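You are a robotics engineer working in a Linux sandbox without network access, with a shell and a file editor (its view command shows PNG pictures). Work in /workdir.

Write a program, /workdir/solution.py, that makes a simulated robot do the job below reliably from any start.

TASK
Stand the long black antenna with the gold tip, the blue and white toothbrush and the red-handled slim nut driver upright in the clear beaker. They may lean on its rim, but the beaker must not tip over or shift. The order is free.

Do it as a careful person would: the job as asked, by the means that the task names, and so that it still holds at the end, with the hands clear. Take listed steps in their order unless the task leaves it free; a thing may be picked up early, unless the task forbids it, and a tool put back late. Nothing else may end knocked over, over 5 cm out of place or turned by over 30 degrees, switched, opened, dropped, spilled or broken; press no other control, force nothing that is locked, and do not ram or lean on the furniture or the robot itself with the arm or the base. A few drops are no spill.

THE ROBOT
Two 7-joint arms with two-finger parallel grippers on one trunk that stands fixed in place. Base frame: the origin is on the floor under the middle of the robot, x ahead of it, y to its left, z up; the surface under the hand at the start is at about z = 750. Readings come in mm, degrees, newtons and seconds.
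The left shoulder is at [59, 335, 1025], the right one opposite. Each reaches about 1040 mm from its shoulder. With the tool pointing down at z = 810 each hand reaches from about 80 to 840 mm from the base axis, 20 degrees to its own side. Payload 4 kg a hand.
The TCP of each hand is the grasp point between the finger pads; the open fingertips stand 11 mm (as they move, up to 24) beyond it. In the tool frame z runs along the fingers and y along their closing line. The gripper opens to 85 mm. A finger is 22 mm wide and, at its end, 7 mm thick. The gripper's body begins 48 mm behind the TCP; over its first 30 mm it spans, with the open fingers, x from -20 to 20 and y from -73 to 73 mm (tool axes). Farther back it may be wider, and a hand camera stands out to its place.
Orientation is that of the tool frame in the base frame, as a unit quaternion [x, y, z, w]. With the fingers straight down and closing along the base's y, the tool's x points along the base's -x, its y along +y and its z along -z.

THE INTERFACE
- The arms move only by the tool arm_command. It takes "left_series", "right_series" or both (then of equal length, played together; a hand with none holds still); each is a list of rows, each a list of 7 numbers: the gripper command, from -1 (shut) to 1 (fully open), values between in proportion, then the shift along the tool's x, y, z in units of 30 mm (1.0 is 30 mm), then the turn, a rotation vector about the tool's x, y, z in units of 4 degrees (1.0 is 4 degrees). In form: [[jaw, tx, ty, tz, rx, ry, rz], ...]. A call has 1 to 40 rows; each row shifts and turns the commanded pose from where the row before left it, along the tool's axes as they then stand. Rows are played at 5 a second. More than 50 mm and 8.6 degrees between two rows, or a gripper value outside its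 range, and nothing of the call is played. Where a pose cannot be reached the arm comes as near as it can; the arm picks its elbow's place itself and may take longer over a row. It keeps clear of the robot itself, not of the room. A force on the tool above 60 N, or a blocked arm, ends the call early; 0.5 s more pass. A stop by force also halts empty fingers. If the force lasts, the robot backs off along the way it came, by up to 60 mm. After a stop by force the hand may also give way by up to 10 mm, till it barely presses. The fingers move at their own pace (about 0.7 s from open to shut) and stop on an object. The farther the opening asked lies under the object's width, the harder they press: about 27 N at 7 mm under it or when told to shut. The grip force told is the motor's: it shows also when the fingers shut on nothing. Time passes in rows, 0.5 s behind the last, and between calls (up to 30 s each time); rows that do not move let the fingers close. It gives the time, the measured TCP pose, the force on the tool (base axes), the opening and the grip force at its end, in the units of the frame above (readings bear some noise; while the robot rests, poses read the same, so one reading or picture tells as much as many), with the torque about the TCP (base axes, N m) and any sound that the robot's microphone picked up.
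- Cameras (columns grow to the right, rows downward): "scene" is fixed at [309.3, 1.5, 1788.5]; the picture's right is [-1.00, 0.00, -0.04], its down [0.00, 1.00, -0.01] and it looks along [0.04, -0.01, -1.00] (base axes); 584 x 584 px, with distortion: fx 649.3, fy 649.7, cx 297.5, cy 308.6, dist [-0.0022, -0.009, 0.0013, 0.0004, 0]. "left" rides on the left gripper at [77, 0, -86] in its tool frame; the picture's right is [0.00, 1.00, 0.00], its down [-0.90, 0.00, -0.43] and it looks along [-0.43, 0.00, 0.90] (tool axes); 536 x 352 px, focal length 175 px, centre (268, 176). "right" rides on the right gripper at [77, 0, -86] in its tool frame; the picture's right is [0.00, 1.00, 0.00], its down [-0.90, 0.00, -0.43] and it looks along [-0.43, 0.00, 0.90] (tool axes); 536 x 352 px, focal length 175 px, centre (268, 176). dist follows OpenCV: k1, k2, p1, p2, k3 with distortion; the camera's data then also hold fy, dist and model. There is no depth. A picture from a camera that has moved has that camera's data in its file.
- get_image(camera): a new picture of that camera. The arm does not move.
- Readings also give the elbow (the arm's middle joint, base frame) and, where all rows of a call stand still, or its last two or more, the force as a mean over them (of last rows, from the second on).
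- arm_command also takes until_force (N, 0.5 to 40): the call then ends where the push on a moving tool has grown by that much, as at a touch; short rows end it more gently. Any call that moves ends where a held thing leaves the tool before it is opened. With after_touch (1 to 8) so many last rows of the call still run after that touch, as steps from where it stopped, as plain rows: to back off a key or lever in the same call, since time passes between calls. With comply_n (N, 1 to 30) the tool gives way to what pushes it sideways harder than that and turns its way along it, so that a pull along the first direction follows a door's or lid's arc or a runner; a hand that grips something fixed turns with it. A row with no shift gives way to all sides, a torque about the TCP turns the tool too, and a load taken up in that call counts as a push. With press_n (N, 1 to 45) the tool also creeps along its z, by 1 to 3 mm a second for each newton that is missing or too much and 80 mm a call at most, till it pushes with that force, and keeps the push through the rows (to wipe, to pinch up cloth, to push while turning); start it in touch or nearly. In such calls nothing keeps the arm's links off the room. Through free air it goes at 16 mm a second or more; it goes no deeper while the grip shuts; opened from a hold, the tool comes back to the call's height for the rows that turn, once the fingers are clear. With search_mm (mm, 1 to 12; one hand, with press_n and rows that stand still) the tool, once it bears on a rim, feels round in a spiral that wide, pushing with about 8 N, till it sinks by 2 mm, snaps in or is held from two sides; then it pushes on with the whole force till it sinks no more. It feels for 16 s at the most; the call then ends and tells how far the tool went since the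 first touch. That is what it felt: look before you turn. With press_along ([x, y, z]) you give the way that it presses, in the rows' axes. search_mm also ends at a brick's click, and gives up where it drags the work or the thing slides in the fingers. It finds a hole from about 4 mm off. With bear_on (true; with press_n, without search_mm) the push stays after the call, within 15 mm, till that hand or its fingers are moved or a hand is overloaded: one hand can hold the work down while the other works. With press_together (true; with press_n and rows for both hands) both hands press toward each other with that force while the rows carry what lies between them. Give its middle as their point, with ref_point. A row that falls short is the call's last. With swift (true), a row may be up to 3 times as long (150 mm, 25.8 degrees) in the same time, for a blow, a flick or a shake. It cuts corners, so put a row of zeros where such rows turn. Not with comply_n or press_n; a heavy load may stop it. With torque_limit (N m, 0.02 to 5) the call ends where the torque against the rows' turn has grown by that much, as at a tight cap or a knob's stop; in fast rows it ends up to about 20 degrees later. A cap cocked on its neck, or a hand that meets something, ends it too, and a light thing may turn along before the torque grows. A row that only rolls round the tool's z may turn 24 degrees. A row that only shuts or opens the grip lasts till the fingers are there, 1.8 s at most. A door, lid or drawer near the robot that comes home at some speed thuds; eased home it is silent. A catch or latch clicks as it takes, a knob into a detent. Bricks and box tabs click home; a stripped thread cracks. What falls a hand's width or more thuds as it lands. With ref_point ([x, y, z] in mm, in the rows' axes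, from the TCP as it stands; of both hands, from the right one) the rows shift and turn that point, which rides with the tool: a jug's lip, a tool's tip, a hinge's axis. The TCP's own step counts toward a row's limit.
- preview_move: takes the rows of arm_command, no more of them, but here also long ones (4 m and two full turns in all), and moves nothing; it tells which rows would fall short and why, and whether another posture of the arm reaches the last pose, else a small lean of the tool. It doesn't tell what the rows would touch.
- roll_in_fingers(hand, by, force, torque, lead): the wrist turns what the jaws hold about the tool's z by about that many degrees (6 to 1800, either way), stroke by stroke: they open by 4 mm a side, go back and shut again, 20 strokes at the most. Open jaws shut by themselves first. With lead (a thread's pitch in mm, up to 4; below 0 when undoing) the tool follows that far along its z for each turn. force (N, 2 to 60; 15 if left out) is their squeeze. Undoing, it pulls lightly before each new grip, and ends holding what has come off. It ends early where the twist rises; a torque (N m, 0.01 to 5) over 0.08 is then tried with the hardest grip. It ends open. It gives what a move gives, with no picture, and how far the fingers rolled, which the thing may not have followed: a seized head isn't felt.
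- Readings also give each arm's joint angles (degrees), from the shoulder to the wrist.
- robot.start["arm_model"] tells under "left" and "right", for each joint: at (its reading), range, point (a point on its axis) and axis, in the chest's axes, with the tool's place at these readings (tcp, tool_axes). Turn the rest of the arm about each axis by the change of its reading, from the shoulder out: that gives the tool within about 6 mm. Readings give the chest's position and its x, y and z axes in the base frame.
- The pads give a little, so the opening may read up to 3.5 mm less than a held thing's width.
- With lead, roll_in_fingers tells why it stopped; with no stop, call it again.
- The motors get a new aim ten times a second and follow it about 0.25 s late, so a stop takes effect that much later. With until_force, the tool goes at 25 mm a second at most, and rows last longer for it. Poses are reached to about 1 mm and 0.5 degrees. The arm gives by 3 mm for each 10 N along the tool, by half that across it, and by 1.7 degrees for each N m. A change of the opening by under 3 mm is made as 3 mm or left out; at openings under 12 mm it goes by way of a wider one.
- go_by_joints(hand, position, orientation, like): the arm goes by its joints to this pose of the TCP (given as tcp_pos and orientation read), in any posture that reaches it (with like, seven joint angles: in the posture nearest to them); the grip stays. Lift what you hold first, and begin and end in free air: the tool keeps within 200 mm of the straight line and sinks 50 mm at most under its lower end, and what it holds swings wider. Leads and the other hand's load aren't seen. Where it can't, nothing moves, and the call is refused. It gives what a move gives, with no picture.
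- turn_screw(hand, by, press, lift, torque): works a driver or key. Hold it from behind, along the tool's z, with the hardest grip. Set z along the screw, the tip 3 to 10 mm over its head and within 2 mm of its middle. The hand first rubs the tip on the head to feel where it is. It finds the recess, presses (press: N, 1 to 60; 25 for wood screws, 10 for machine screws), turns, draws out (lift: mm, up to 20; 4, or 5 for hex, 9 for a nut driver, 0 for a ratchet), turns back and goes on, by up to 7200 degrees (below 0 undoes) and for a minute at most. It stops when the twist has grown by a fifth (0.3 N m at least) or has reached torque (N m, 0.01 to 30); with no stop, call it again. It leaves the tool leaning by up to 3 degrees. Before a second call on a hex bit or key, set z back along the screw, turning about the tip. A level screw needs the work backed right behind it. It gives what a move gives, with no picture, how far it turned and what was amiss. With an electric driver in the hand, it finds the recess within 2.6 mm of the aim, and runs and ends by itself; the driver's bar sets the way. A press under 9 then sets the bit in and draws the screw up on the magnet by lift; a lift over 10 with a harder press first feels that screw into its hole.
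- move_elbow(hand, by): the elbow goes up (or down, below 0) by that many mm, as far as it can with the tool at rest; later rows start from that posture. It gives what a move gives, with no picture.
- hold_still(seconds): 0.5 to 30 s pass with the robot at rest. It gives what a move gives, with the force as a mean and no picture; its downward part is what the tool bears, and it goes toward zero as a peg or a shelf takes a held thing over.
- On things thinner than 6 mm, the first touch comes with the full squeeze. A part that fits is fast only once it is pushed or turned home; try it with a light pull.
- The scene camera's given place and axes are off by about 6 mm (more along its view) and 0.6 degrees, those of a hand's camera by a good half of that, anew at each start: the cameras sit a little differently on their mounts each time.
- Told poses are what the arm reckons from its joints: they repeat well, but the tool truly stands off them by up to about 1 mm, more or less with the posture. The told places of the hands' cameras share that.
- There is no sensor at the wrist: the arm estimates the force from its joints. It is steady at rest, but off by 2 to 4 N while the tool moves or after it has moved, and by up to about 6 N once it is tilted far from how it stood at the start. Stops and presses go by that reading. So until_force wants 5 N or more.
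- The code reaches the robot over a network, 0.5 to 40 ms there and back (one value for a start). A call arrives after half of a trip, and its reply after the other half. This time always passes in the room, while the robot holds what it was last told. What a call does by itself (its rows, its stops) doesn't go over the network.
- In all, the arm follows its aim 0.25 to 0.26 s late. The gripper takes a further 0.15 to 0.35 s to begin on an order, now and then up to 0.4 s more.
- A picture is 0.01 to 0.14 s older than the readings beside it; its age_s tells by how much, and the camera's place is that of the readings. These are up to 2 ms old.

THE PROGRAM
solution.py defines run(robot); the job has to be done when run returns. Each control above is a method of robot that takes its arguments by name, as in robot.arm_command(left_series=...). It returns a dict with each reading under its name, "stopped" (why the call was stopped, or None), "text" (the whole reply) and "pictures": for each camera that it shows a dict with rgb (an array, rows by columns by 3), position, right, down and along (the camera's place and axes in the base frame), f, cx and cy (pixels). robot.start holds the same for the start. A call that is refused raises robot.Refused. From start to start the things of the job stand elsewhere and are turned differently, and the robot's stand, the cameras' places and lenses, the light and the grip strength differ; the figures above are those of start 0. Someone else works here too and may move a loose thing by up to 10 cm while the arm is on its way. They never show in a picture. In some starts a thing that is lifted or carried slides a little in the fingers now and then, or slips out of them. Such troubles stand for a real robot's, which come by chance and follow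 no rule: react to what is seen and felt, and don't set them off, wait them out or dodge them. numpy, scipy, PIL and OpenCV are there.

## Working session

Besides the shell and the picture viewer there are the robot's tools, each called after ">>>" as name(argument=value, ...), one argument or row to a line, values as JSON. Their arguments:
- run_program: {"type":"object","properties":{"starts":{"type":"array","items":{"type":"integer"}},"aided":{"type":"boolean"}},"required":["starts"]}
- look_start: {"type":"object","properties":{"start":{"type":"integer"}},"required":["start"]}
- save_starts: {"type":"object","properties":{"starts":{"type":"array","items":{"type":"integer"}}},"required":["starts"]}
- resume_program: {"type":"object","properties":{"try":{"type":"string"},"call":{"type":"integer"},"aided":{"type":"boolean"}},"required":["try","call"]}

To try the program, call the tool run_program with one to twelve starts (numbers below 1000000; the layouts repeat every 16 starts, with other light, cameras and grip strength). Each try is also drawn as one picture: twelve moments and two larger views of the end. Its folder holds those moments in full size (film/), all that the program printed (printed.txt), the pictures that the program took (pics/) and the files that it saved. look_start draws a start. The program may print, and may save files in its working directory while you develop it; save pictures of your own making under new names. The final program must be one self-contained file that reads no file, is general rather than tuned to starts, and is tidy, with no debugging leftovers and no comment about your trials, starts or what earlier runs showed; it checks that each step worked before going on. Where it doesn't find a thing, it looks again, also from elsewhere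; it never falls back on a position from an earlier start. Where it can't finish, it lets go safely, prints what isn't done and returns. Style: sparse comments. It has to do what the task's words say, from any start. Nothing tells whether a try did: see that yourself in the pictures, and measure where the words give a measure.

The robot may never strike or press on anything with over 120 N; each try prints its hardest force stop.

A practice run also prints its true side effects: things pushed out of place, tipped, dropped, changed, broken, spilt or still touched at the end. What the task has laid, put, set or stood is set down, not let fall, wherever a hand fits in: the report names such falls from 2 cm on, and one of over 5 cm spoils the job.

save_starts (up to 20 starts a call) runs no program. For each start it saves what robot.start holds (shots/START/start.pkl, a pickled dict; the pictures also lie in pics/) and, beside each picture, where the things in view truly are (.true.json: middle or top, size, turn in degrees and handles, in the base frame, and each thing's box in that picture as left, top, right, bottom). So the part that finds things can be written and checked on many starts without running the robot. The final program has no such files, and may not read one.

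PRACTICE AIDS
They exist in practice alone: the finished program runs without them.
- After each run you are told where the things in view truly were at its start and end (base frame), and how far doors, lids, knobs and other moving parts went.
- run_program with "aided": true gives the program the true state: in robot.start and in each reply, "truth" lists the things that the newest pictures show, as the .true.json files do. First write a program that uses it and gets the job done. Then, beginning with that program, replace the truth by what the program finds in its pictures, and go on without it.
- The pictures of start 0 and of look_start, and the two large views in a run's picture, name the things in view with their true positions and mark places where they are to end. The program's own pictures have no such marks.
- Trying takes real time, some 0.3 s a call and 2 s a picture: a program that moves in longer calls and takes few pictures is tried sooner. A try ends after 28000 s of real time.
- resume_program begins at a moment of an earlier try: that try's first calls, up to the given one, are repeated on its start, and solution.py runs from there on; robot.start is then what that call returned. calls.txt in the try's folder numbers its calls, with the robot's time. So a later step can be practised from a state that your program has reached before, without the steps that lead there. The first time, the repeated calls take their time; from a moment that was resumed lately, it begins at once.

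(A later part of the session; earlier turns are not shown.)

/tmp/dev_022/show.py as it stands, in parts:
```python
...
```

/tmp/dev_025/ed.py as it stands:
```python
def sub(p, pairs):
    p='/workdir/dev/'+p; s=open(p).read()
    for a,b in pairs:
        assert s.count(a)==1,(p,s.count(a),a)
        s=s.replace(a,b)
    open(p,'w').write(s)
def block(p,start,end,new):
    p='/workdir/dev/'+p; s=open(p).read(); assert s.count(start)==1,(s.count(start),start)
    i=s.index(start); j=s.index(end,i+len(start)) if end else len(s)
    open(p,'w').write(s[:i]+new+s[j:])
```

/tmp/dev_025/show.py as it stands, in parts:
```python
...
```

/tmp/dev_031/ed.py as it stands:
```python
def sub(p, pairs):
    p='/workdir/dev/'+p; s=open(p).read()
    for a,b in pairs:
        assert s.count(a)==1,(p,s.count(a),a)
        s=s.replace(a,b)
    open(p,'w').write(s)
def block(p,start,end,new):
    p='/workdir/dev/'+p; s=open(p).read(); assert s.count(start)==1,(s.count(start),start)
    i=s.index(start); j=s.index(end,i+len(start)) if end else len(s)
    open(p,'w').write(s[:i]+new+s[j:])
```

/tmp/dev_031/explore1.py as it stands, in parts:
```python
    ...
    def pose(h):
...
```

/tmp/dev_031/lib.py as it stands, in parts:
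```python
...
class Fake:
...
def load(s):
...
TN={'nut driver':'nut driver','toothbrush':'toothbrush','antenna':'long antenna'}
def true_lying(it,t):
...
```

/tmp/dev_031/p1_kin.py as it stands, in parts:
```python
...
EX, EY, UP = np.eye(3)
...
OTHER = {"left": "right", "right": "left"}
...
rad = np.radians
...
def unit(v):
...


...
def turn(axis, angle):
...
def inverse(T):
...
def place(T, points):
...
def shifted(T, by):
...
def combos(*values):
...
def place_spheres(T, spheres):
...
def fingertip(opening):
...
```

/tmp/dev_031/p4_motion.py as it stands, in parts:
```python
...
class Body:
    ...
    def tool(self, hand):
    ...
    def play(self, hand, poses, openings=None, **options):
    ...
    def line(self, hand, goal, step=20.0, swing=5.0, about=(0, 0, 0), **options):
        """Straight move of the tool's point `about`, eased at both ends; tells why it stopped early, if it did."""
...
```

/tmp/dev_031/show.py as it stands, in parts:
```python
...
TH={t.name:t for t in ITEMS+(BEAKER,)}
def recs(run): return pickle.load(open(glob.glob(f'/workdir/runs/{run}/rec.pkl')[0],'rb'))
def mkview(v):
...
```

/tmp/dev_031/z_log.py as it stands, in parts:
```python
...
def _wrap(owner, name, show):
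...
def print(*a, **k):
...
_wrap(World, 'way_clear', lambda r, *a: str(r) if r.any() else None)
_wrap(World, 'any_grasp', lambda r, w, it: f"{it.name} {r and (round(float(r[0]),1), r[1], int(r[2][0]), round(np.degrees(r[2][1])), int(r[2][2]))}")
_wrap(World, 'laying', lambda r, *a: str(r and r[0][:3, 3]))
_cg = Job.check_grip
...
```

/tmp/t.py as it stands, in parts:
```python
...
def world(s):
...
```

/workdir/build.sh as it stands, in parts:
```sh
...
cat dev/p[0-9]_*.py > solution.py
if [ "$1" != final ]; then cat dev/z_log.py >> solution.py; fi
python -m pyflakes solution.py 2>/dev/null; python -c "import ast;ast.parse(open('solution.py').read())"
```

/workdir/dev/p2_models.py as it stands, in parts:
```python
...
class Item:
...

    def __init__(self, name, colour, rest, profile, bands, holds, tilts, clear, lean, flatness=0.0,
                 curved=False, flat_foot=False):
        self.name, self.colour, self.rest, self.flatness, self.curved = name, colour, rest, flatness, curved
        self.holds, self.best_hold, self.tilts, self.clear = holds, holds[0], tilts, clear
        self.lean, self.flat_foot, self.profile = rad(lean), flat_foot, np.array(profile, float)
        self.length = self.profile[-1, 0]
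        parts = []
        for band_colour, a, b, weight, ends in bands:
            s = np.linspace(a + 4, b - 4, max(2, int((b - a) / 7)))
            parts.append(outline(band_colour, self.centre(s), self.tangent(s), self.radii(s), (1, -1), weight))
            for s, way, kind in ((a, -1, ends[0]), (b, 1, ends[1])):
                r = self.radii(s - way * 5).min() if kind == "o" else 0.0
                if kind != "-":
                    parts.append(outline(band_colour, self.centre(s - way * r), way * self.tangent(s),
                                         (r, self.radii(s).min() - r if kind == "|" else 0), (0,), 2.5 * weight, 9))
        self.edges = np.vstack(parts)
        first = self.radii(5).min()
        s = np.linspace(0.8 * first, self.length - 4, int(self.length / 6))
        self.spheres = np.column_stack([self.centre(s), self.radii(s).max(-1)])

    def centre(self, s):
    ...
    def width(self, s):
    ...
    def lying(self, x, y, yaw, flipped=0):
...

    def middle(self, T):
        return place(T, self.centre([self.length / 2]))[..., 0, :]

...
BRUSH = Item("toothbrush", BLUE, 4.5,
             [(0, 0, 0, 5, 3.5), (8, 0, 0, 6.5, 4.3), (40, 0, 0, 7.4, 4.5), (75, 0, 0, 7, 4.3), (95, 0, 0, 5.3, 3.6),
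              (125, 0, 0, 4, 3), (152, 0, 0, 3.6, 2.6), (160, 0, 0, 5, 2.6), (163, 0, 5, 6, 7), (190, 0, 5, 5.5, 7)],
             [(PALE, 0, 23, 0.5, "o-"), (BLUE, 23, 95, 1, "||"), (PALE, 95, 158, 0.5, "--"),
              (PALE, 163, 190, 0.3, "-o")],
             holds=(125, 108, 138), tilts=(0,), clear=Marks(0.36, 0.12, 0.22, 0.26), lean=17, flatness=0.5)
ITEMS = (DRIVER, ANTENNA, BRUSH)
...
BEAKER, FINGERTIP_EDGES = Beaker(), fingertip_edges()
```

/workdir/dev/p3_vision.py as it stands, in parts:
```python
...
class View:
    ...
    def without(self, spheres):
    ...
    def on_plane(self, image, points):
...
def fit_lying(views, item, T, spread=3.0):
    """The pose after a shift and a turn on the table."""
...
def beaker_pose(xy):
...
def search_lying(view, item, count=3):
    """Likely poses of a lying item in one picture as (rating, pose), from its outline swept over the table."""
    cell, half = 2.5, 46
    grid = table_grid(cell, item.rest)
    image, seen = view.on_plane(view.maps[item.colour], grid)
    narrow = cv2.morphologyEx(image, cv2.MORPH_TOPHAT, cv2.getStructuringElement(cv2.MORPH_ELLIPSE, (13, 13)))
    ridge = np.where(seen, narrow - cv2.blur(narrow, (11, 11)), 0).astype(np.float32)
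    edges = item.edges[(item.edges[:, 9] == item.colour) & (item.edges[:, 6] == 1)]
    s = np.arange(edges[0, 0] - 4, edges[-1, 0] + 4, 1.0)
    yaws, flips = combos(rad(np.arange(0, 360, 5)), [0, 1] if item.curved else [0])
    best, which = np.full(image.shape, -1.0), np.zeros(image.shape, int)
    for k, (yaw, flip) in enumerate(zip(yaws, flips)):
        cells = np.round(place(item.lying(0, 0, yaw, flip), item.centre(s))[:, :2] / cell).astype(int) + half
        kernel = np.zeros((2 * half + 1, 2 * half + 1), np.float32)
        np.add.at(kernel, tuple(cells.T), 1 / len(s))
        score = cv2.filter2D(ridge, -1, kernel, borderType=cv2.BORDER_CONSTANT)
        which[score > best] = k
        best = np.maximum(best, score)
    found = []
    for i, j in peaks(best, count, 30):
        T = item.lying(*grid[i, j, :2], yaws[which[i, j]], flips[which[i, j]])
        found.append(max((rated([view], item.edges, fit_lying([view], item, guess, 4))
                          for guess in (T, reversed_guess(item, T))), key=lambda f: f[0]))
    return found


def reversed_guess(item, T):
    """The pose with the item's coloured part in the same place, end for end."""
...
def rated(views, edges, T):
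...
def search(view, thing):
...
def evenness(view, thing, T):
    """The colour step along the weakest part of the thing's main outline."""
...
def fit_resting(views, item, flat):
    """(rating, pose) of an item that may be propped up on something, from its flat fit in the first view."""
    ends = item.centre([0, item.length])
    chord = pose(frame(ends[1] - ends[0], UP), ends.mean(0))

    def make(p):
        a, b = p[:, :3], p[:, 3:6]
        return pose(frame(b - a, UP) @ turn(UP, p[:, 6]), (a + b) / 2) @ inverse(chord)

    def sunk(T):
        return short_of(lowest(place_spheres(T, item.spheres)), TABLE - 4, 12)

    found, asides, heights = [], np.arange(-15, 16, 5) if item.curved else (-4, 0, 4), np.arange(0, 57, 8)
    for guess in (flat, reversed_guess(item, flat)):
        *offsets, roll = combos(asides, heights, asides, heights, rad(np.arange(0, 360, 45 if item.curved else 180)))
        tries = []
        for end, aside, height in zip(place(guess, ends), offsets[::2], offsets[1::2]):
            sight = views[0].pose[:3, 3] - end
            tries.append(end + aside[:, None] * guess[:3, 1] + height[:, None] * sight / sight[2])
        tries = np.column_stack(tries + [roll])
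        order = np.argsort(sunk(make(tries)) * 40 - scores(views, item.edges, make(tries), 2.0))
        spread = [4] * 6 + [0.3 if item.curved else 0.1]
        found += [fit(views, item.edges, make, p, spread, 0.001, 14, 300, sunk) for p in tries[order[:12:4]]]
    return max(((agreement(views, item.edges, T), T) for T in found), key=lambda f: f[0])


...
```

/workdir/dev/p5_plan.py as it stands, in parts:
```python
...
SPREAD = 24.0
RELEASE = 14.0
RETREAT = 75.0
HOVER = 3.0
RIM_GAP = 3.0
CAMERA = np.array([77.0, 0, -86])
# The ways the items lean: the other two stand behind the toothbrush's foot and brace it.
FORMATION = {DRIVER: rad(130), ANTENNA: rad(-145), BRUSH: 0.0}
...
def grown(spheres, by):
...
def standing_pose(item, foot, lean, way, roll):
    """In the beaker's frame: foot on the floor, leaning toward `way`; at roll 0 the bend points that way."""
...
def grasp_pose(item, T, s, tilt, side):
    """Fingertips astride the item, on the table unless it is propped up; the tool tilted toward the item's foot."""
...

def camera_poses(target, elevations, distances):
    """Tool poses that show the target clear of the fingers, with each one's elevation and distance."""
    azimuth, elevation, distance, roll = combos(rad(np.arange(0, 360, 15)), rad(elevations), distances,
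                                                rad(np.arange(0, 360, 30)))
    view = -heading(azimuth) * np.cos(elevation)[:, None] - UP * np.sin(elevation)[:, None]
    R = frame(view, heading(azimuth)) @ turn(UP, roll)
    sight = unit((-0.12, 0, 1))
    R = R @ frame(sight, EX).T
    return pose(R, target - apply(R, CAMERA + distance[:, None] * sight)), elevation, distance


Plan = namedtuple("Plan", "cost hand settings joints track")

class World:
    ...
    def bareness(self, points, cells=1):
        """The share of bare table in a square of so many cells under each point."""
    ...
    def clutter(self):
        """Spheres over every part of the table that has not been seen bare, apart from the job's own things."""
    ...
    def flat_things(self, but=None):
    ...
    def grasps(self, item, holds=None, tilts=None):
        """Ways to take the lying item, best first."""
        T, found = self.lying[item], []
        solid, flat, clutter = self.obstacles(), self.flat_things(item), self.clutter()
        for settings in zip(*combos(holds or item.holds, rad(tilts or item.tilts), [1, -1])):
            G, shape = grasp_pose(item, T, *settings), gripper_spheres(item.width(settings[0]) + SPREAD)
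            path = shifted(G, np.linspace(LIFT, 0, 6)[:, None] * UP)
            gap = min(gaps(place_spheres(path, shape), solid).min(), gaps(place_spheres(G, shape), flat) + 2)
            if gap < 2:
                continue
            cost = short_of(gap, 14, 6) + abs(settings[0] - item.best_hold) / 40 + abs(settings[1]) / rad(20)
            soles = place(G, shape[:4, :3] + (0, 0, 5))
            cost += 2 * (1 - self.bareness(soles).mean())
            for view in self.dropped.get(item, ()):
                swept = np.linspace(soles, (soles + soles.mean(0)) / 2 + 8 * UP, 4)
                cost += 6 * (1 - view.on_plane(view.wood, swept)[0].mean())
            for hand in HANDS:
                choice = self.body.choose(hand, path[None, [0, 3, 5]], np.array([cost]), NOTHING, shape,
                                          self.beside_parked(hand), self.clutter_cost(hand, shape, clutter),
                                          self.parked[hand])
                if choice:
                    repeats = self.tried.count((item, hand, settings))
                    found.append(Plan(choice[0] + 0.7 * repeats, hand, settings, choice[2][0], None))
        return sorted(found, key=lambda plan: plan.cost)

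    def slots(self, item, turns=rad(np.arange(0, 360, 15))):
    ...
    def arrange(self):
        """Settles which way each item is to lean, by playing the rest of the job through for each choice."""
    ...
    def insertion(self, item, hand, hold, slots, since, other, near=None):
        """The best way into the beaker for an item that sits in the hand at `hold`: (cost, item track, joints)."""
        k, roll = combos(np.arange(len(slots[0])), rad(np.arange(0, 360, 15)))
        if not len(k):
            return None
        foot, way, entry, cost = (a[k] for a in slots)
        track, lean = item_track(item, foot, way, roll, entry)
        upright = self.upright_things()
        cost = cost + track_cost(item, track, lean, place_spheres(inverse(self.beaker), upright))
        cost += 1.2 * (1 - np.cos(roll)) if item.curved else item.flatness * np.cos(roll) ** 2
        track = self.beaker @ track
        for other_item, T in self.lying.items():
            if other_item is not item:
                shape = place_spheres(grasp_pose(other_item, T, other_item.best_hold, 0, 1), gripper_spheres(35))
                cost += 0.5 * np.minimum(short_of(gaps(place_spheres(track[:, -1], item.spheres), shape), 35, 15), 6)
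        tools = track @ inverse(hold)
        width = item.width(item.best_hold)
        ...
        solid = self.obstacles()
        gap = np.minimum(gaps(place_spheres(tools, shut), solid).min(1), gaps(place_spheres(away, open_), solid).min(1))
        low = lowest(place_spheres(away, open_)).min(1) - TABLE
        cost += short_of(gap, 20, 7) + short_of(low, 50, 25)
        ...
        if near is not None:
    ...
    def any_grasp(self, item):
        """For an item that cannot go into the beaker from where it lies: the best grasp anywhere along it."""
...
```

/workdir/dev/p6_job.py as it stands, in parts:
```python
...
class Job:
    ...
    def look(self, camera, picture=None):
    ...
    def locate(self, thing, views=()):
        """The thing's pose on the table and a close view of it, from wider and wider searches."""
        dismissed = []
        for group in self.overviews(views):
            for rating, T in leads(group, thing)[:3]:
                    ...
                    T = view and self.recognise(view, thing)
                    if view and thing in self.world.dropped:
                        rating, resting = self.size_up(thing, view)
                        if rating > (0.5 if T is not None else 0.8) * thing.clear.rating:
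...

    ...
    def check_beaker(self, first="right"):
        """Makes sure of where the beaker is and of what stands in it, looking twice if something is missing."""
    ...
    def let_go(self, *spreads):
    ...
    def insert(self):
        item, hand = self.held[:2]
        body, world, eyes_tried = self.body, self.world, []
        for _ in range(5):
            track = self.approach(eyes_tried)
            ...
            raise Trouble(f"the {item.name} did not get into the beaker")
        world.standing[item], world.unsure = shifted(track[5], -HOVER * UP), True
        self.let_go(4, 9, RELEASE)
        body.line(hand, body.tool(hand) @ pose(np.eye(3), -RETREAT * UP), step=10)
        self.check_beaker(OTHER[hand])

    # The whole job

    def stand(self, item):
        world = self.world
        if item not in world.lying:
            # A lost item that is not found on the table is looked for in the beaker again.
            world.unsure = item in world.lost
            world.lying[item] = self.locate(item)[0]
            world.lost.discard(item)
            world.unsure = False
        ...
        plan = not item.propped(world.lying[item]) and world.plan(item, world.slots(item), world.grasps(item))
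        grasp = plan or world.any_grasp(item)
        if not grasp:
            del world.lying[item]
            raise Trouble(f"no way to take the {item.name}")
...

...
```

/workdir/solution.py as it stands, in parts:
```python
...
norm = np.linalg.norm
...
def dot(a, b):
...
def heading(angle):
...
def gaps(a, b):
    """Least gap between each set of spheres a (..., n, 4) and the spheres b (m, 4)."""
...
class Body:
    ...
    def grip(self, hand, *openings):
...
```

View /workdir/pics/a.png

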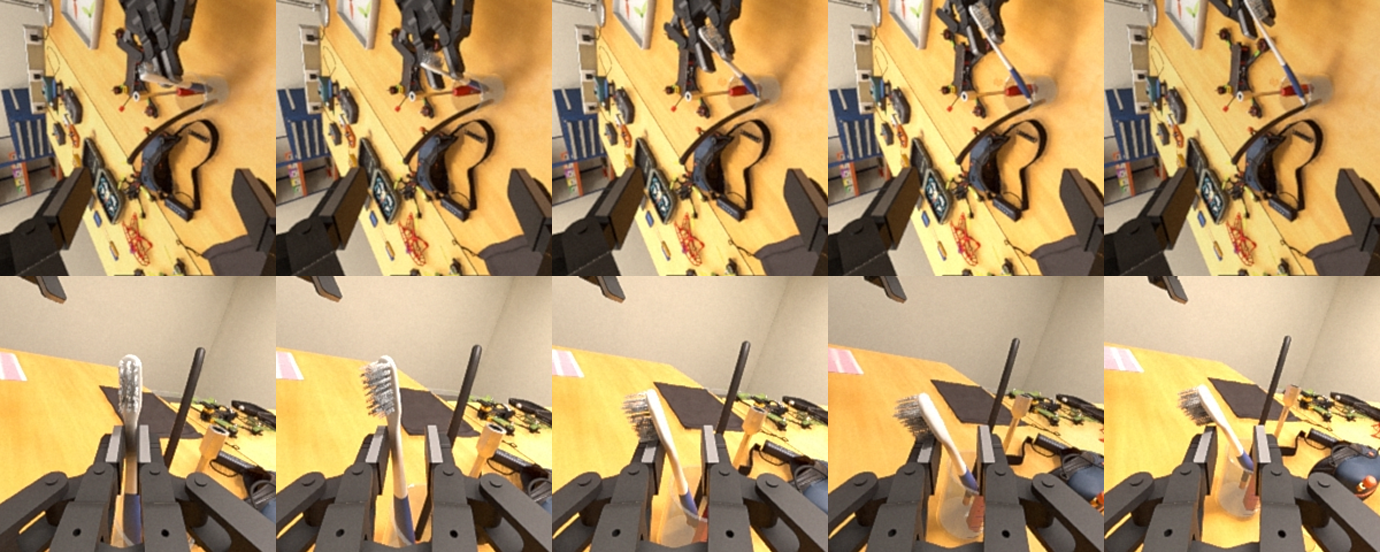

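```bash
cd /workdir; cp -r dev /tmp/dev_032; cat > /tmp/e.py <<'E'
exec(open('/workdir/dev/ed.py').read())
sub('p2_models.py',[
('''lean, flatness=0.0,
                 curved=False, flat_foot=False):
        self.name, self.colour, self.rest, self.flatness, self.curved = name, colour, rest, flatness, curved
''','''lean, sag=0.0,
                 flattened=False, curved=False, flat_foot=False):
        self.name, self.colour, self.rest, self.sag = name, colour, rest, sag
        self.flattened, self.curved, self.flat_foot = flattened, curved, flat_foot
'''),
("self.lean, self.flat_foot, self.profile = rad(lean), flat_foot, np.array(profile, float)","self.lean, self.profile = rad(lean), np.array(profile, float)"),
("lean=17, flatness=0.5)","lean=17, sag=26, flattened=True)"),
('''    def middle(self, T):
        return place(T, self.centre([self.length / 2]))''','''    def on_edge(self, T, side):
        return shifted(T @ pose(turn(EX, side * np.pi / 2), 0 * UP), (self.profile[:, 3].max() - self.rest) * UP)

    def middle(self, T):
        return place(T, self.centre([self.length / 2]))'''),
])
sub('p3_vision.py',[
('''        found.append(max((rated([view], item.edges, fit_lying([view], item, guess, 4))
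                          for guess in (T, reversed_guess(item, T))), key=lambda f: f[0]))
    return found
''','''        guesses = [T, reversed_guess(item, T)]
        guesses += [item.on_edge(guess, side) for guess in guesses for side in (1, -1) if item.flattened]
        fits = [rated([view], item.edges, fit_lying([view], item, guess, 4)) for guess in guesses]
        found.append(max(fits, key=lambda f: f[0] + 0.04 * abs(f[1][2, 2])))
    return found
'''),
("45 if item.curved else 180)))","45 if item.curved else 90)))"),
])
sub('p5_plan.py',[
('"cost hand settings joints track"','"cost hand settings joints crowding track"'),
("item.flatness * np.cos(roll) ** 2","0.5 * item.flattened * np.cos(roll) ** 2"),
('''            soles = place(G, shape[:4, :3] + (0, 0, 5))
            cost += 2 * (1 - self.bareness(soles).mean())
            for view in self.dropped.get(item, ()):
                swept = np.linspace(soles, (soles + soles.mean(0)) / 2 + 8 * UP, 4)
                cost += 6 * (1 - view.on_plane(view.wood, swept)[0].mean())
''','''            crowding = finger_crowding(views, G, item.width(settings[0]) + SPREAD)
            cost += 2 * (1 - self.bareness(place(G, shape[:4, :3])).mean()) + 25 * crowding
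'''),
('''self.flat_things(item), self.clutter()
        for settings''','''self.flat_things(item), self.clutter()
        views = [view.without(grown(place_spheres(T, item.spheres), 2)) for view in self.dropped.get(item, ())]
        for settings'''),
("choice[2][0], None))","choice[2][0], crowding, None))"),
('''def camera_poses(''','''def finger_crowding(views, G, opening):
    """The share of the room that the open fingers need at G that does not show bare table in the views."""
    x, y, side, up = combos((-11, 0, 11), opening / 2 + np.array([-6, 0, 6, 12]), (1, -1), (2, 14, 26))
    points = place(G, np.column_stack([x, side * (y + up / 4), fingertip(opening) - up]))
    shown = [view.on_plane(view.wood, points) for view in views]
    return sum(((1 - wood) * seen).mean() for wood, seen in shown) / max(len(views), 1)


def camera_poses('''),
])
sub('p6_job.py',[
('''                    if view and thing in self.world.dropped:
''','''                    if view and (thing in dropped or (dropped and again and thing is not BEAKER)):
'''),
('''        dismissed = []
''','''        dismissed, dropped = [], self.world.dropped
'''),
('''        world.standing[item], world.unsure = shifted(track[5], -HOVER * UP), True
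        self.let_go(4, 9, RELEASE)
        body.line(hand, body.tool(hand) @ pose(np.eye(3), -RETREAT * UP), step=10)
        self.check_beaker(OTHER[hand])
''','''        world.standing[item], world.unsure = shifted(track[5], -HOVER * UP), True
        self.let_go(4, 9, RELEASE)
        self.withdraw(hand, item, world.beaker @ track[5])
        self.check_beaker(OTHER[hand])

    def withdraw(self, hand, item, T):
        """Takes the finger that the leaning item would sag onto out of its way, then backs the hand off."""
        body, G = self.body, self.body.tool(hand)
        give = item.sag * (unit(T[:3, 0] * (1, 1, 0)) @ G[:3, 1])
        if abs(give) > 6:
            steps = give * np.array([0.25, 0.5, 0.75, 1, 1, 1])
            body.play(hand, list(shifted(G, steps[:, None] / 2 * G[:3, 1])), body.opening[hand] + np.abs(steps))
        body.line(hand, body.tool(hand) @ pose(np.eye(3), -RETREAT * UP), step=10)
'''),
("        body, world, eyes_tried = self.body, self.world, []\n","        world, eyes_tried = self.world, []\n"),
('''        grasp = plan or world.any_grasp(item)
        if not grasp:
''','''        spare = (not plan or plan.crowding > CROWDED) and world.any_grasp(item)
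        if plan and spare and spare.crowding < plan.crowding - CROWDED:
            plan = None
        grasp = plan or spare
        if not grasp:
'''),
])
sub('p5_plan.py',[("RIM_GAP = 3.0\n","RIM_GAP = 3.0\nCROWDED = 0.04\n")])
E
python3 /tmp/e.py; cat > /tmp/t1.py <<'E'
__name__='x'
exec(open('/workdir/dev/show.py').read())
for run in sorted(glob.glob('/workdir/runs/03[012]_*')):
    name=run.split('/')[-1]; R=recs(name)
    for tag,n,views,things in R:
        if tag!='rest': continue
        item,T=TH[things[0][0]],things[0][1]
        V=[mkview(v).without(grown(place_spheres(T,item.spheres),2)) for v in views]
        c=lambda s: int(100*finger_crowding(V,grasp_pose(item,T,s,0,1),item.width(s)+SPREAD))
        print(name[4:],n,item.name[:3],[c(s) for s in item.holds],*[c(s) for s in range(14,int(item.length)-12,12)])
E
OMP_NUM_THREADS=1 python3 /tmp/t1.py
```

```text
start209 79 nut [0, 0] 0 0 0 0 0 0 0 0 0 0 0
start209 199 ant [0, 0] 0 0 1 0 0 0 0 0 0 0 0 0 0 0 0
start209 307 too [0, 0, 0] 0 0 0 0 0 0 0 0 0 0 0 0 0 0
start209 357 too [0, 0, 0] 0 0 0 0 0 0 0 0 0 0 0 0 1 0
start307 102 nut [0, 0] 1 3 4 9 11 9 1 0 0 0 0
start307 151 nut [0, 0] 2 3 4 12 11 8 0 0 0 0 0
start307 200 nut [0, 0] 0 1 2 11 10 6 0 0 0 0 0
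start307 311 ant [0, 0] 0 0 0 0 0 0 0 0 0 0 0 8 21 17 5
start307 417 too [0, 0, 0] 21 17 8 2 0 0 0 0 0 0 0 2 2 1
start317 85 nut [0, 0] 0 0 1 1 0 1 0 0 0 0 0
start317 283 too [0, 0, 0] 0 0 0 0 0 0 0 0 0 0 0 0 1 0
start317 341 too [0, 0, 0] 0 0 0 0 0 0 0 0 0 0 0 0 0 0
start321 88 nut [3, 2] 1 2 1 1 0 0 0 1 3 4 6
start321 112 nut [0, 0] 2 3 4 4 2 0 0 0 0 0 0
start321 235 ant [0, 2] 14 12 10 7 5 4 3 2 1 0 0 0 0 0 0
start5040 203 too [0, 0, 0] 0 0 0 0 0 0 0 0 0 0 0 0 2 2
start5040 257 too [0, 0, 0] 0 0 0 0 0 0 0 0 0 0 0 0 2 2
start5049 239 too [9, 0, 21] 0 0 1 2 2 0 0 0 0 8 19 30 30 20
start5049 273 too [0, 0, 0] 0 0 0 0 0 1 1 0 0 0 0 0 0 2
start334 87 nut [0, 0] 18 20 23 16 9 0 0 0 0 0 0
start334 263 too [46, 48, 23] 24 25 25 24 23 30 36 44 50 43 28 9 1 0
start334 300 too [44, 45, 22] 27 27 22 15 14 20 30 40 47 40 27 9 0 1
start334 327 too [0, 0, 0] 0 0 0 0 0 0 0 0 0 0 0 0 2 2
start334 393 too [0, 0, 0] 0 0 0 0 0 0 0 0 0 0 0 0 2 1
start337 91 nut [0, 0] 0 0 0 0 0 1 0 0 0 0 1
start337 152 nut [47, 32] 0 0 0 0 0 0 7 26 43 46 43
start337 252 ant [0, 0] 0 0 0 0 0 0 0 0 0 0 0 0 0 0 0
start338 204 too [0, 0, 0] 0 0 0 0 0 0 0 0 0 0 0 0 0 0
start338 267 too [0, 0, 0] 0 0 1 1 0 1 0 1 0 0 0 0 9 19
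start339 104 nut [17, 31] 0 0 0 0 7 19 31 35 26 15 5
start339 170 nut [19, 25] 0 0 0 13 28 38 34 28 22 18 15
start339 236 nut [0, 0] 0 0 0 0 0 0 0 0 0 0 0
start339 387 ant [0, 0] 0 0 0 0 1 2 2 0 0 0 0 0 0 0 0
start339 417 ant [0, 0] 0 0 0 0 0 0 0 0 0 0 0 0 0 0 0
start339 531 too [0, 0, 0] 23 18 8 1 1 1 1 0 0 0 0 0 1 1
start344 375 too [3, 4, 2] 0 0 0 0 0 0 0 0 4 4 3 0 0 0
start346 148 ant [1, 0] 12 17 13 10 11 10 2 1 0 0 1 0 0 0 0
start346 177 ant [0, 1] 1 1 1 1 2 0 1 1 1 0 0 0 0 0 0
start346 240 ant [0, 0] 0 0 0 0 0 0 0 0 0 0 0 0 0 0 0
start348 209 too [0, 0, 0] 0 0 0 0 0 0 0 0 0 0 0 0 0 0
start349 224 too [0, 0, 0] 9 11 14 12 8 4 1 0 0 0 0 0 2 2
start349 274 too [0, 0, 0] 0 0 0 0 0 0 0 0 0 0 0 0 0 0
```

```bash
cd /workdir; cat > /tmp/t2.py <<'E'
__name__='x'
exec(open('/workdir/dev/show.py').read())
out=[]
for run in sorted(glob.glob('/workdir/runs/03[012]_*')):
    name=run.split('/')[-1]; R=recs(name); first=True
    for tag,n,views,things in R:
        if tag=='recog' and things[0][0]=='toothbrush' and first: first=False; kind='start'
        elif tag=='rest' and things[0][0]=='toothbrush': kind='rest'
        elif tag=='norecog' and name=='032_start346': kind='no'
        else: continue
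        V=mkview(views[0]); t=time.time(); r,T=max(search(V,BRUSH),key=lambda f:f[0])
        if kind=='start': out.append((r,T[2,2]))
        else: print(name[4:],n,kind,'%.2f e%.2f'%(r,evenness(V,BRUSH,T)),'zz %.1f'%T[2,2],BRUSH.middle(T).round(),'%.1fs'%(time.time()-t))
print(np.array(out).T.round(2))
E
OMP_NUM_THREADS=1 python3 /tmp/t2.py
```

```text
start209 307 rest 0.72 e0.72 zz 1.0 [ 482. -261.  754.] 1.0s
start209 357 rest 0.72 e0.72 zz 1.0 [ 475. -289.  754.] 1.1s
start307 417 rest 0.63 e0.57 zz 1.0 [599. -54. 754.] 1.1s
start317 283 rest 0.46 e0.40 zz 1.0 [427. 126. 754.] 1.0s
start317 341 rest 0.51 e0.44 zz 1.0 [438. 142. 754.] 1.1s
start5040 203 rest 0.59 e0.51 zz 1.0 [433.  65. 754.] 1.2s
start5040 257 rest 0.59 e0.51 zz 1.0 [434.  63. 754.] 1.1s
start5049 239 rest 0.64 e0.58 zz 1.0 [653. -95. 754.] 1.2s
start5049 273 rest 0.48 e0.39 zz 1.0 [452.  30. 754.] 1.3s
start334 263 rest 0.59 e0.54 zz 1.0 [ 751. -192.  754.] 1.2s
start334 300 rest 0.62 e0.58 zz 1.0 [ 751. -192.  754.] 1.3s
start334 327 rest 0.65 e0.64 zz 1.0 [438. -13. 754.] 1.7s
start334 393 rest 0.75 e0.77 zz 1.0 [604.  20. 754.] 1.1s
start338 204 rest 0.77 e0.71 zz 1.0 [556. -57. 754.] 1.2s
start338 267 rest 0.75 e0.76 zz 1.0 [586. -73. 754.] 1.2s
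start339 531 rest 0.56 e0.47 zz 1.0 [597. -52. 754.] 1.1s
start344 375 rest 0.60 e0.47 zz 0.0 [ 596. -325.  757.] 1.2s
start346 33 no 0.39 e0.42 zz 1.0 [530. 109. 754.] 1.2s
start346 312 no 0.71 e0.71 zz 0.0 [544. 100. 757.] 1.1s
start346 323 no 0.74 e0.75 zz 0.0 [545. 102. 757.] 1.0s
start346 335 no 0.75 e0.74 zz 0.0 [546. 101. 757.] 1.1s
start346 355 no 0.10 e0.00 zz 1.0 [291. 552. 754.] 1.1s
start346 388 no 0.73 e0.70 zz 0.0 [545. 103. 757.] 1.2s
start346 409 no 0.74 e0.75 zz 0.0 [546. 102. 757.] 1.2s
start346 428 no 0.63 e0.54 zz 0.0 [546. 104. 757.] 1.2s
start346 431 no 0.21 e0.02 zz 1.0 [541. 538. 754.] 1.1s
start346 479 no 0.75 e0.73 zz 0.0 [545. 102. 757.] 1.1s
start346 482 no 0.75 e0.73 zz 0.0 [545. 101. 757.] 1.2s
start346 501 no 0.19 e0.01 zz 1.0 [544. 504. 754.] 1.1s
start348 209 rest 0.64 e0.55 zz 1.0 [518. -76. 754.] 1.0s
start349 224 rest 0.63 e0.63 zz 1.0 [630.  22. 754.] 1.1s
start349 274 rest 0.56 e0.49 zz 1.0 [447. 184. 754.] 1.2s
[[0.71 0.62 0.66 0.62 0.59 0.67 0.6  0.54 0.47 0.6  0.48 0.65 0.77 0.59 0.69 0.64 0.7  0.72 0.6  0.67 0.57 0.7  0.59 0.49 0.61 0.7  0.72 0.72 0.66 0.53 0.71 0.72 0.42
  0.69 0.65 0.69]
 [1.   1.   1.   1.   1.   1.   1.   1.   1.   1.   1.   1.   1.   1.   1.   1.   1.   1.   1.   1.   1.   1.   1.   1.   1.   1.   1.   1.   1.   1.   1.   1.   1.
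  1.   1.   1.  ]]
```

```bash
cd /workdir; cat > /tmp/e.py <<'E'
exec(open('/workdir/dev/ed.py').read())
sub('p6_job.py',[
('''        give = item.sag * (unit(T[:3, 0] * (1, 1, 0)) @ G[:3, 1])
        if abs(give) > 6:
            steps = give * np.array([0.25, 0.5, 0.75, 1, 1, 1])
            body.play(hand, list(shifted(G, steps[:, None] / 2 * G[:3, 1])), body.opening[hand] + np.abs(steps))
''','''        give = sag_room(item, T, G)
        if norm(give) > 9:
            shifts, spreads = np.array([[0, 1, 1, 2, 2, 3], [1, 1, 2, 2, 3, 3]]) / 3
            body.play(hand, list(shifted(G, shifts[:, None] * give / 2)), body.opening[hand] + spreads * norm(give))
''')])
sub('p5_plan.py',[
('''def finger_crowding(''','''def sag_room(item, T, G):
    """The shift along the closing line at G that takes a finger out from under the item that leans at T."""
    return item.sag * dot(unit(T[..., :3, 0] * (1, 1, 0)), G[..., :3, 1])[..., None] * G[..., :3, 1]


def finger_crowding('''),
('''        gap = np.minimum(gaps(place_spheres(tools, shut), solid).min(1), gaps(place_spheres(away, open_), solid).min(1))
''','''        aside = shifted(away, sag_room(item, track[:, -1:], away))
        gap = np.min([gaps(place_spheres(poses, shape), solid).min(1)
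                      for poses, shape in ((tools, shut), (away, open_), (aside, open_[:20]))], 0)
'''),
])
E
python3 /tmp/e.py; cat dev/p[0-9]_*.py > solution.py; cat >> solution.py <<'E'

def run(robot):
    job = Job(robot); body = job.body; hand = 'right'; body.opening[hand] = 0.0; ims = []
    def shot(tag):
        r = robot.get_image(camera='right'); ims.append(r['pictures']['right']['rgb'][60:300, 148:388])
        print(tag, body.width(hand), [(t['name'], t['centre'], t.get('tilt')) for t in r['truth'] if t['name'] in ('toothbrush', 'beaker')])
    shot('start')
    w = body.width(hand)
    body.grip(hand, w + 4, w + 9, w + 14); shot('open')
    line = body.line
    def l(*a, **k): shot('aside'); line(*a, **k)
    body.line = l
    job.withdraw(hand, BRUSH, standing_pose(BRUSH, np.zeros(2), rad(15.2), rad(165), 0.0)); shot('back')
    cv2.imwrite('sheet.png', np.hstack(ims)[..., ::-1])
E
```

```text
(no output)
```

>>> resume_program(
  try="032_start344",
  call=319,
  aided=true,
)

```text
start 344: the program ran to its end; ended at 705 s after 7 calls; force stops 0; side effects: brush is still touched; picture: runs/034_start344/film.png
truly, at the start (base frame, mm): toothbrush middle [515.0, -112.0, 758.0], turned 158.0 degrees; beaker middle [665.0, -174.0, 785.0], turned 80.0 degrees; nut driver middle [660.0, 100.0, 759.0], turned 61.0 degrees; long antenna middle [719.0, 336.0, 755.0], turned -84.0 degrees; front right bare motor middle [662.0, -334.0, 771.0], turned to -0.0 degrees (shut 0.0, open 360.0); third head strap link middle [720.0, -140.0, 762.0], turned to -0.0 degrees (shut -60.0, open 60.0); second head strap link middle [733.0, -169.0, 762.0], turned to -0.0 degrees (shut -60.0, open 60.0); fourth head strap link middle [741.0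, -114.0, 762.0], turned to -0.0 degrees (shut -60.0, open 60.0); first head strap link middle [759.0, -184.0, 762.0], turned to -0.0 degrees (shut -60.0, open 60.0); spiral cable wrap middle [758.0, -152.0, 756.0], turned 112.0 degrees; sponge middle [390.0, -430.0, 766.0]; dish cloth middle [449.0, 470.0, 751.0], its own corners [[584.0, 631.0, 751.0], [290.0, 604.0, 752.0], [312.0, 311.0, 751.0], [610.0, 333.0, 752.0]], 100% lying open; fifth head strap link middle [776.0, -107.0, 762.0], turned to -0.0 degrees (shut -60.0, open 60.0); rear right bare motor middle [804.0, -288.0, 771.0], turned to -0.0 degrees (shut 0.0, open 360.0); sixth head strap link middle [808.0, -112.0, 762.0], turned to -0.0 degrees (shut -60.0, open 60.0); bare quadcopter middle [765.0, -388.0, 780.0], turned -162.0 degrees
truly, at the end (base frame, mm): toothbrush middle [599.0, -199.0, 848.0], turned -157.0 degrees; beaker middle [665.0, -174.0, 785.0], turned 80.0 degrees; nut driver middle [671.0, -190.0, 831.0], turned -101.0 degrees; long antenna middle [694.0, -139.0, 855.0], turned -125.0 degrees; front right bare motor middle [662.0, -334.0, 771.0], turned to -0.0 degrees (shut 0.0, open 360.0); second head strap link middle [733.0, -169.0, 762.0], turned to -0.0 degrees (shut -60.0, open 60.0); third head strap link middle [720.0, -140.0, 762.0], turned to -0.0 degrees (shut -60.0, open 60.0); first head strap link middle [759.0, -184.0, 762.0], turned to -0.0 degrees (shut -60.0, open 60.0); spiral cable wrap middle [758.0, -152.0, 756.0], turned 112.0 degrees; fourth head strap link middle [741.0, -114.0, 762.0], turned to -0.0 degrees (shut -60.0, open 60.0); rear right bare motor middle [804.0, -288.0, 771.0], turned to -0.0 degrees (shut 0.0, open 360.0); bare quadcopter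 middle [765.0, -388.0, 780.0], turned -162.0 degrees; fifth head strap link middle [776.0, -107.0, 762.0], turned to -0.0 degrees (shut -60.0, open 60.0); sponge middle [390.0, -430.0, 766.0]; sixth head strap link middle [808.0, -112.0, 762.0], turned to -0.0 degrees (shut -60.0, open 60.0); front left bare motor middle [713.0, -492.0, 771.0], turned to 0.0 degrees (shut 0.0, open 360.0)
truly, parts that move: front right bare motor turns from 0 (shut) to 360 (open) degrees: -0 at the start, -0 to -0 on the way, -0 at the end; third head strap link turns from -60 (shut) to 60 (open) degrees: -0 at the start, -0 to -0 on the way, -0 at the end; second head strap link turns from -60 (shut) to 60 (open) degrees: -0 at the start, -0 to -0 on the way, -0 at the end; fourth head strap link turns from -60 (shut) to 60 (open) degrees: -0 at the start, -0 to -0 on the way, -0 at the end; first head strap link turns from -60 (shut) to 60 (open) degrees: -0 at the start, -0 to -0 on the way, -0 at the end; fifth head strap link turns from -60 (shut) to 60 (open) degrees: -0 at the start, -0 to -0 on the way, -0 at the end; rear right bare motor turns from 0 (shut) to 360 (open) degrees: -0 at the start, -0 to -0 on the way, -0 at the end; sixth head strap link turns from -60 (shut) to 60 (open) degrees: -0 at the start, -0 to -0 on the way, -0 at the end
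start 9.2 [('toothbrush', [639.0, -170.0, 845.0], 93), ('beaker', [665.0, -174.0, 785.0], 0)]
open 23.2 [('toothbrush', [631.0, -169.0, 843.0], 105), ('beaker', [665.0, -174.0, 785.0], 0)]
aside 47.3 [('toothbrush', [626.0, -166.0, 835.0], 129), ('beaker', [665.0, -174.0, 785.0], 0)]
back 47.3 [('toothbrush', [599.0, -199.0, 848.0], 144), ('beaker', [665.0, -174.0, 785.0], 0)]
```

View /workdir/runs/034_start344/sheet.png

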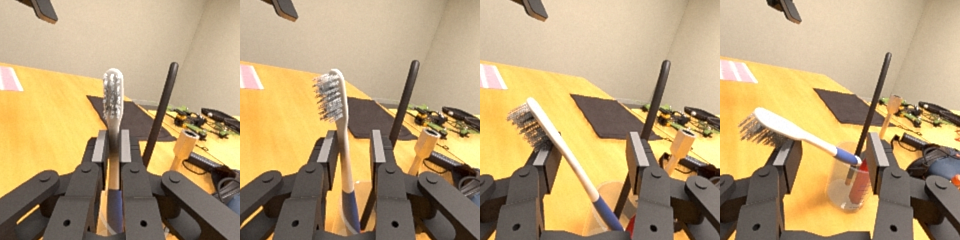

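```bash
cd /workdir; cp /tmp/solution_032.py solution.py; cat > /tmp/t3.py <<'E'
__name__='x'
exec(open('/workdir/dev/show.py').read())
import re
rows=[]
for run in sorted(glob.glob('/workdir/runs/025_*')+glob.glob('/workdir/runs/03[012]_*')):
    name=run.split('/')[-1]; R=recs(name); last=None
    L=open(run+'/log.txt').read().split('\n'); plans=[]
    for l in L:
        m=re.search(r"plan toothbrush \((\S+), '(\w+)', (\d+).*#(\d+)",l)
        if m: plans.append((int(m[4]),m[1],m[3]))
    rel=[(int(re.search(r'#(\d+)\)',l)[1]),l) for l in L if 'lower True' in l]
    for tag,n,views,things in R:
        if tag=='held': last=(n,things[0]) 
        if tag=='survey' and last and last[1][0]=='toothbrush':
            r=[l for k,l in rel if last[0]<k<n]
            if r:
                T=last[1][1]; way=rad(float(re.search(r'want.*@(-?\d+)',r[0])[1])); u=heading(way)
                fin=[P for nm,P in things if nm=='toothbrush']; p=[p for p in plans if p[0]<n][-1]
                rows.append((round(abs(u@T[:3,1]),2),round(u@T[:3,2],1),name[9:],p[2],p[1],round(np.degrees(np.arccos(fin[0][2,0]))) if fin else 'LOST'))
            last=None
for r in sorted(rows): print(*r,end=' | ')
E
OMP_NUM_THREADS=1 python3 /tmp/t3.py
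```

```text
0.86 0.5 332 125 3.1 20 | 0.86 0.5 348 138 4.1 22 | 0.86 0.5 5049 138 2.6 25 | 0.94 0.0 317 138 8.1 25 | 0.95 0.3 209 138 14.1 LOST | 0.95 0.3 316 138 5.2 24 | 0.95 0.3 335 138 5.4 23 | 0.95 0.3 340 125 3.7 18 | 0.96 0.3 307 125 2.8 22 | 0.96 0.3 317 125 3.5 24 | 0.96 0.3 319 125 4.0 22 | 0.96 0.3 321 125 3.4 26 | 0.96 0.3 321 125 6.4 20 | 0.96 0.3 322 125 2.6 20 | 0.96 0.3 323 138 3.0 19 | 0.96 0.3 324 125 4.2 23 | 0.96 0.3 325 138 2.8 15 | 0.96 0.3 326 138 4.3 19 | 0.96 0.3 329 125 3.2 20 | 0.96 0.3 330 138 3.4 18 | 0.96 0.3 336 125 4.7 24 | 0.96 0.3 337 138 11.7 19 | 0.96 0.3 338 125 3.1 21 | 0.96 0.3 339 125 4.1 18 | 0.96 0.3 341 138 3.2 18 | 0.96 0.3 342 138 2.8 25 | 0.96 0.3 344 125 2.5 36 | 0.96 0.3 344 138 3.9 LOST | 0.96 0.3 349 138 4.9 21 | 0.96 0.3 350 125 4.7 17 | 0.96 0.3 5020 125 3.4 25 | 0.96 0.3 5040 125 3.3 17 | 0.96 0.3 5067 138 7.1 24 | 0.97 -0.3 320 125 1.4 27 | 0.99 0.0 306 125 3.6 25 | 0.99 0.0 311 125 3.0 21 | 0.99 -0.0 318 138 3.6 34 | 0.99 -0.0 327 108 6.9 23 | 0.99 0.0 328 125 3.2 22 | 0.99 0.0 331 125 6.0 24 | 0.99 0.0 333 125 2.8 25 | 0.99 -0.0 334 125 4.4 17 | 0.99 -0.0 345 125 2.1 25 | 0.99 0.0 347 125 8.6 18 | 0.99 -0.0 5063 108 9.2 17 | 0.99 0.0 5067 138 6.0 33 | 0.99 -0.0 5079 108 6.2 23 | 1.0 -0.0 343 108 6.9 33 | 
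```

```bash
cd /workdir; cat > /tmp/e.py <<'E'
exec(open('/workdir/dev/ed.py').read())
s=open('/workdir/dev/p6_job.py').read()
a=s.index("\n    def withdraw("); b=s.index("\n    # The whole job")
s=s[:a]+s[b:]
s=s.replace("        self.withdraw(hand, item, world.beaker @ track[5])\n","        body.line(hand, body.tool(hand) @ pose(np.eye(3), -RETREAT * UP), step=10)\n").replace("        world, eyes_tried = self.world, []\n","        body, world, eyes_tried = self.body, self.world, []\n")
open('/workdir/dev/p6_job.py','w').write(s)
s=open('/workdir/dev/p5_plan.py').read()
a=s.index("def sag_room("); b=s.index("def finger_crowding(")
open('/workdir/dev/p5_plan.py','w').write(s[:a]+s[b:])
sub('p5_plan.py',[('''        aside = shifted(away, sag_room(item, track[:, -1:], away))
        gap = np.min([gaps(place_spheres(poses, shape), solid).min(1)
                      for poses, shape in ((tools, shut), (away, open_), (aside, open_[:20]))], 0)
''','''        gap = np.minimum(gaps(place_spheres(tools, shut), solid).min(1), gaps(place_spheres(away, open_), solid).min(1))
''')])
sub('p2_models.py',[('''lean, sag=0.0,
                 flattened=False, curved=False, flat_foot=False):
        self.name, self.colour, self.rest, self.sag = name, colour, rest, sag
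''','''lean,
                 flattened=False, curved=False, flat_foot=False):
        self.name, self.colour, self.rest = name, colour, rest
'''),("sag=26, ","")])
E
python3 /tmp/e.py; diff /tmp/dev_032/p6_job.py dev/p6_job.py; cat > /tmp/t4.py <<'E'
exec(open('/workdir/dev/lib.py').read())
for s in range(5008+int(sys.argv[1]),5024,2):
    d,T=load(s); job=Job(Fake(d)); w=job.world
    w.bare[:]=True
    w.bare[:]=False
    for c in ('scene','left','right'): job.look(c,d['pictures'][c])
    for c in (5000+s%16+k*16+8 for k in range(4)):
        try: dd,TT=load(c if c%16==s%16 else c-8+ (s%16-(c-8)%16)%16)
        except Exception: continue
        j2=Job(Fake(dd))
        for cam in ('scene','left','right'): j2.look(cam,dd['pictures'][cam])
        w.bare|=j2.world.bare
        for k,v in TT.items(): T.setdefault(k,v)
    w.beaker=beaker_pose(T['beaker']['centre']); out=[]
    for holds in ((125,108,138),(125,108,131),(125,108)):
        BRUSH.holds=holds; w.lying={it:true_lying(it,T[TN[it.name]]) for it in ITEMS}; w.standing={}; w.bearings={}
        w.arrange(); res=[]
        for it in ITEMS:
            p=w.plan(it,w.slots(it),w.grasps(it))
            res.append(p and (round(float(p.cost),1),int(p.settings[0])))
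            if p: w.standing[it]=inverse(w.beaker)@shifted(p.track[-1],-HOVER*UP)
            del w.lying[it]
        out.append(res)
    print(s%16,*out,flush=True)
E
(OMP_NUM_THREADS=1 timeout 560 python3 /tmp/t4.py 0 > /tmp/a.txt 2>&1 & OMP_NUM_THREADS=1 timeout 560 python3 /tmp/t4.py 1 > /tmp/b.txt 2>&1; wait); sort -n /tmp/a.txt /tmp/b.txt
```

```text
121c121
<         dismissed = []
---
>         dismissed, dropped = [], self.world.dropped
131c131
<                     if view and thing in self.world.dropped:
---
>                     if view and (thing in dropped or (dropped and again and thing is not BEAKER)):
413c413,416
<         grasp = plan or world.any_grasp(item)
---
>         spare = (not plan or plan.crowding > CROWDED) and world.any_grasp(item)
>         if plan and spare and spare.crowding < plan.crowding - CROWDED:
>             plan = None
>         grasp = plan or spare
0 [(0.9, 118), (2.1, 115), (3.0, 125)] [(0.9, 118), (2.1, 115), (3.0, 125)] [(0.9, 118), (2.1, 115), (3.0, 125)]
1 [(1.1, 118), (4.8, 115), (2.4, 125)] [(1.1, 118), (4.8, 115), (2.4, 125)] [(1.1, 118), (4.8, 115), (2.4, 125)]
2 [(0.9, 118), (2.3, 115), (2.3, 125)] [(0.9, 118), (2.3, 115), (2.3, 125)] [(0.9, 118), (2.3, 115), (2.3, 125)]
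3 [(0.8, 118), (2.3, 115), (3.4, 125)] [(0.8, 118), (2.3, 115), (3.4, 125)] [(0.8, 118), (2.3, 115), (3.4, 125)]
4 [(1.8, 118), (2.6, 115), (3.7, 125)] [(1.8, 118), (2.6, 115), (3.7, 125)] [(1.8, 118), (2.6, 115), (3.7, 125)]
5 [(0.8, 118), (2.5, 115), (3.2, 125)] [(0.8, 118), (2.5, 115), (3.2, 125)] [(0.8, 118), (2.5, 115), (3.2, 125)]
6 [(0.8, 118), (2.3, 115), (2.9, 125)] [(0.8, 118), (2.3, 115), (2.9, 125)] [(0.8, 118), (2.3, 115), (2.9, 125)]
7 [(1.5, 118), (4.7, 115), (2.4, 125)] [(1.5, 118), (4.7, 115), (2.4, 125)] [(1.5, 118), (4.7, 115), (2.4, 125)]
8 [(0.9, 118), (2.2, 115), (3.3, 125)] [(0.9, 118), (2.2, 115), (3.3, 125)] [(0.9, 118), (2.2, 115), (3.3, 125)]
9 [(1.2, 118), (2.5, 115), (2.1, 125)] [(1.2, 118), (2.5, 115), (2.1, 125)] [(1.2, 118), (2.5, 115), (2.1, 125)]
10 [(1.1, 118), (2.4, 115), (2.4, 125)] [(1.1, 118), (2.4, 115), (2.4, 125)] [(1.1, 118), (2.4, 115), (2.4, 125)]
11 [(0.8, 118), (2.2, 115), (7.3, 125)] [(0.8, 118), (2.2, 115), (7.3, 125)] [(0.8, 118), (2.2, 115), (7.3, 125)]
12 [(1.6, 118), (2.6, 115), (3.4, 125)] [(1.6, 118), (2.6, 115), (3.4, 125)] [(1.6, 118), (2.6, 115), (3.4, 125)]
13 [(1.4, 118), (2.2, 115), (3.3, 125)] [(1.4, 118), (2.2, 115), (3.3, 125)] [(1.4, 118), (2.2, 115), (3.3, 125)]
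15 [(0.9, 118), (2.3, 115), (3.2, 125)] [(0.9, 118), (2.3, 115), (3.2, 125)] [(0.9, 118), (2.3, 115), (3.2, 125)]
```

```bash
cd /workdir; tail -3 /tmp/a.txt | cut -c1-200; cat > /tmp/e.py <<'E'
exec(open('/workdir/dev/ed.py').read())
sub('p2_models.py',[("holds=(125, 108, 138)","holds=(125, 108)")])
sub('z_log.py',[("""f"{it.name} {r and (round(float(r[0]),1), r[1], int(r[2][0]), round(np.degrees(r[2][1])), int(r[2][2]))}")
_wrap(World, 'laying'""","""f"{it.name} {r and (round(float(r[0]),1), r[1], int(r[2][0]), round(np.degrees(r[2][1])), int(r[2][2]), round(float(r.crowding), 2))}")
_wrap(World, 'laying'""")])
E
python3 /tmp/e.py; awk 'length>120{print FILENAME":"FNR": "length}' dev/p[0-9]_*.py; ./build.sh; python3 /tmp/un.py
```

```text
8 [(0.9, 118), (2.2, 115), (3.3, 125)] [(0.9, 118), (2.2, 115), (3.3, 125)] [(0.9, 118), (2.2, 115), (3.3, 125)]
10 [(1.1, 118), (2.4, 115), (2.4, 125)] [(1.1, 118), (2.4, 115), (2.4, 125)] [(1.1, 118), (2.4, 115), (2.4, 125)]
12 [(1.6, 118), (2.6, 115), (3.4, 125)] [(1.6, 118), (2.6, 115), (3.4, 125)] [(1.6, 118), (2.6, 115), (3.4, 125)]
['numpy', 'run']
```

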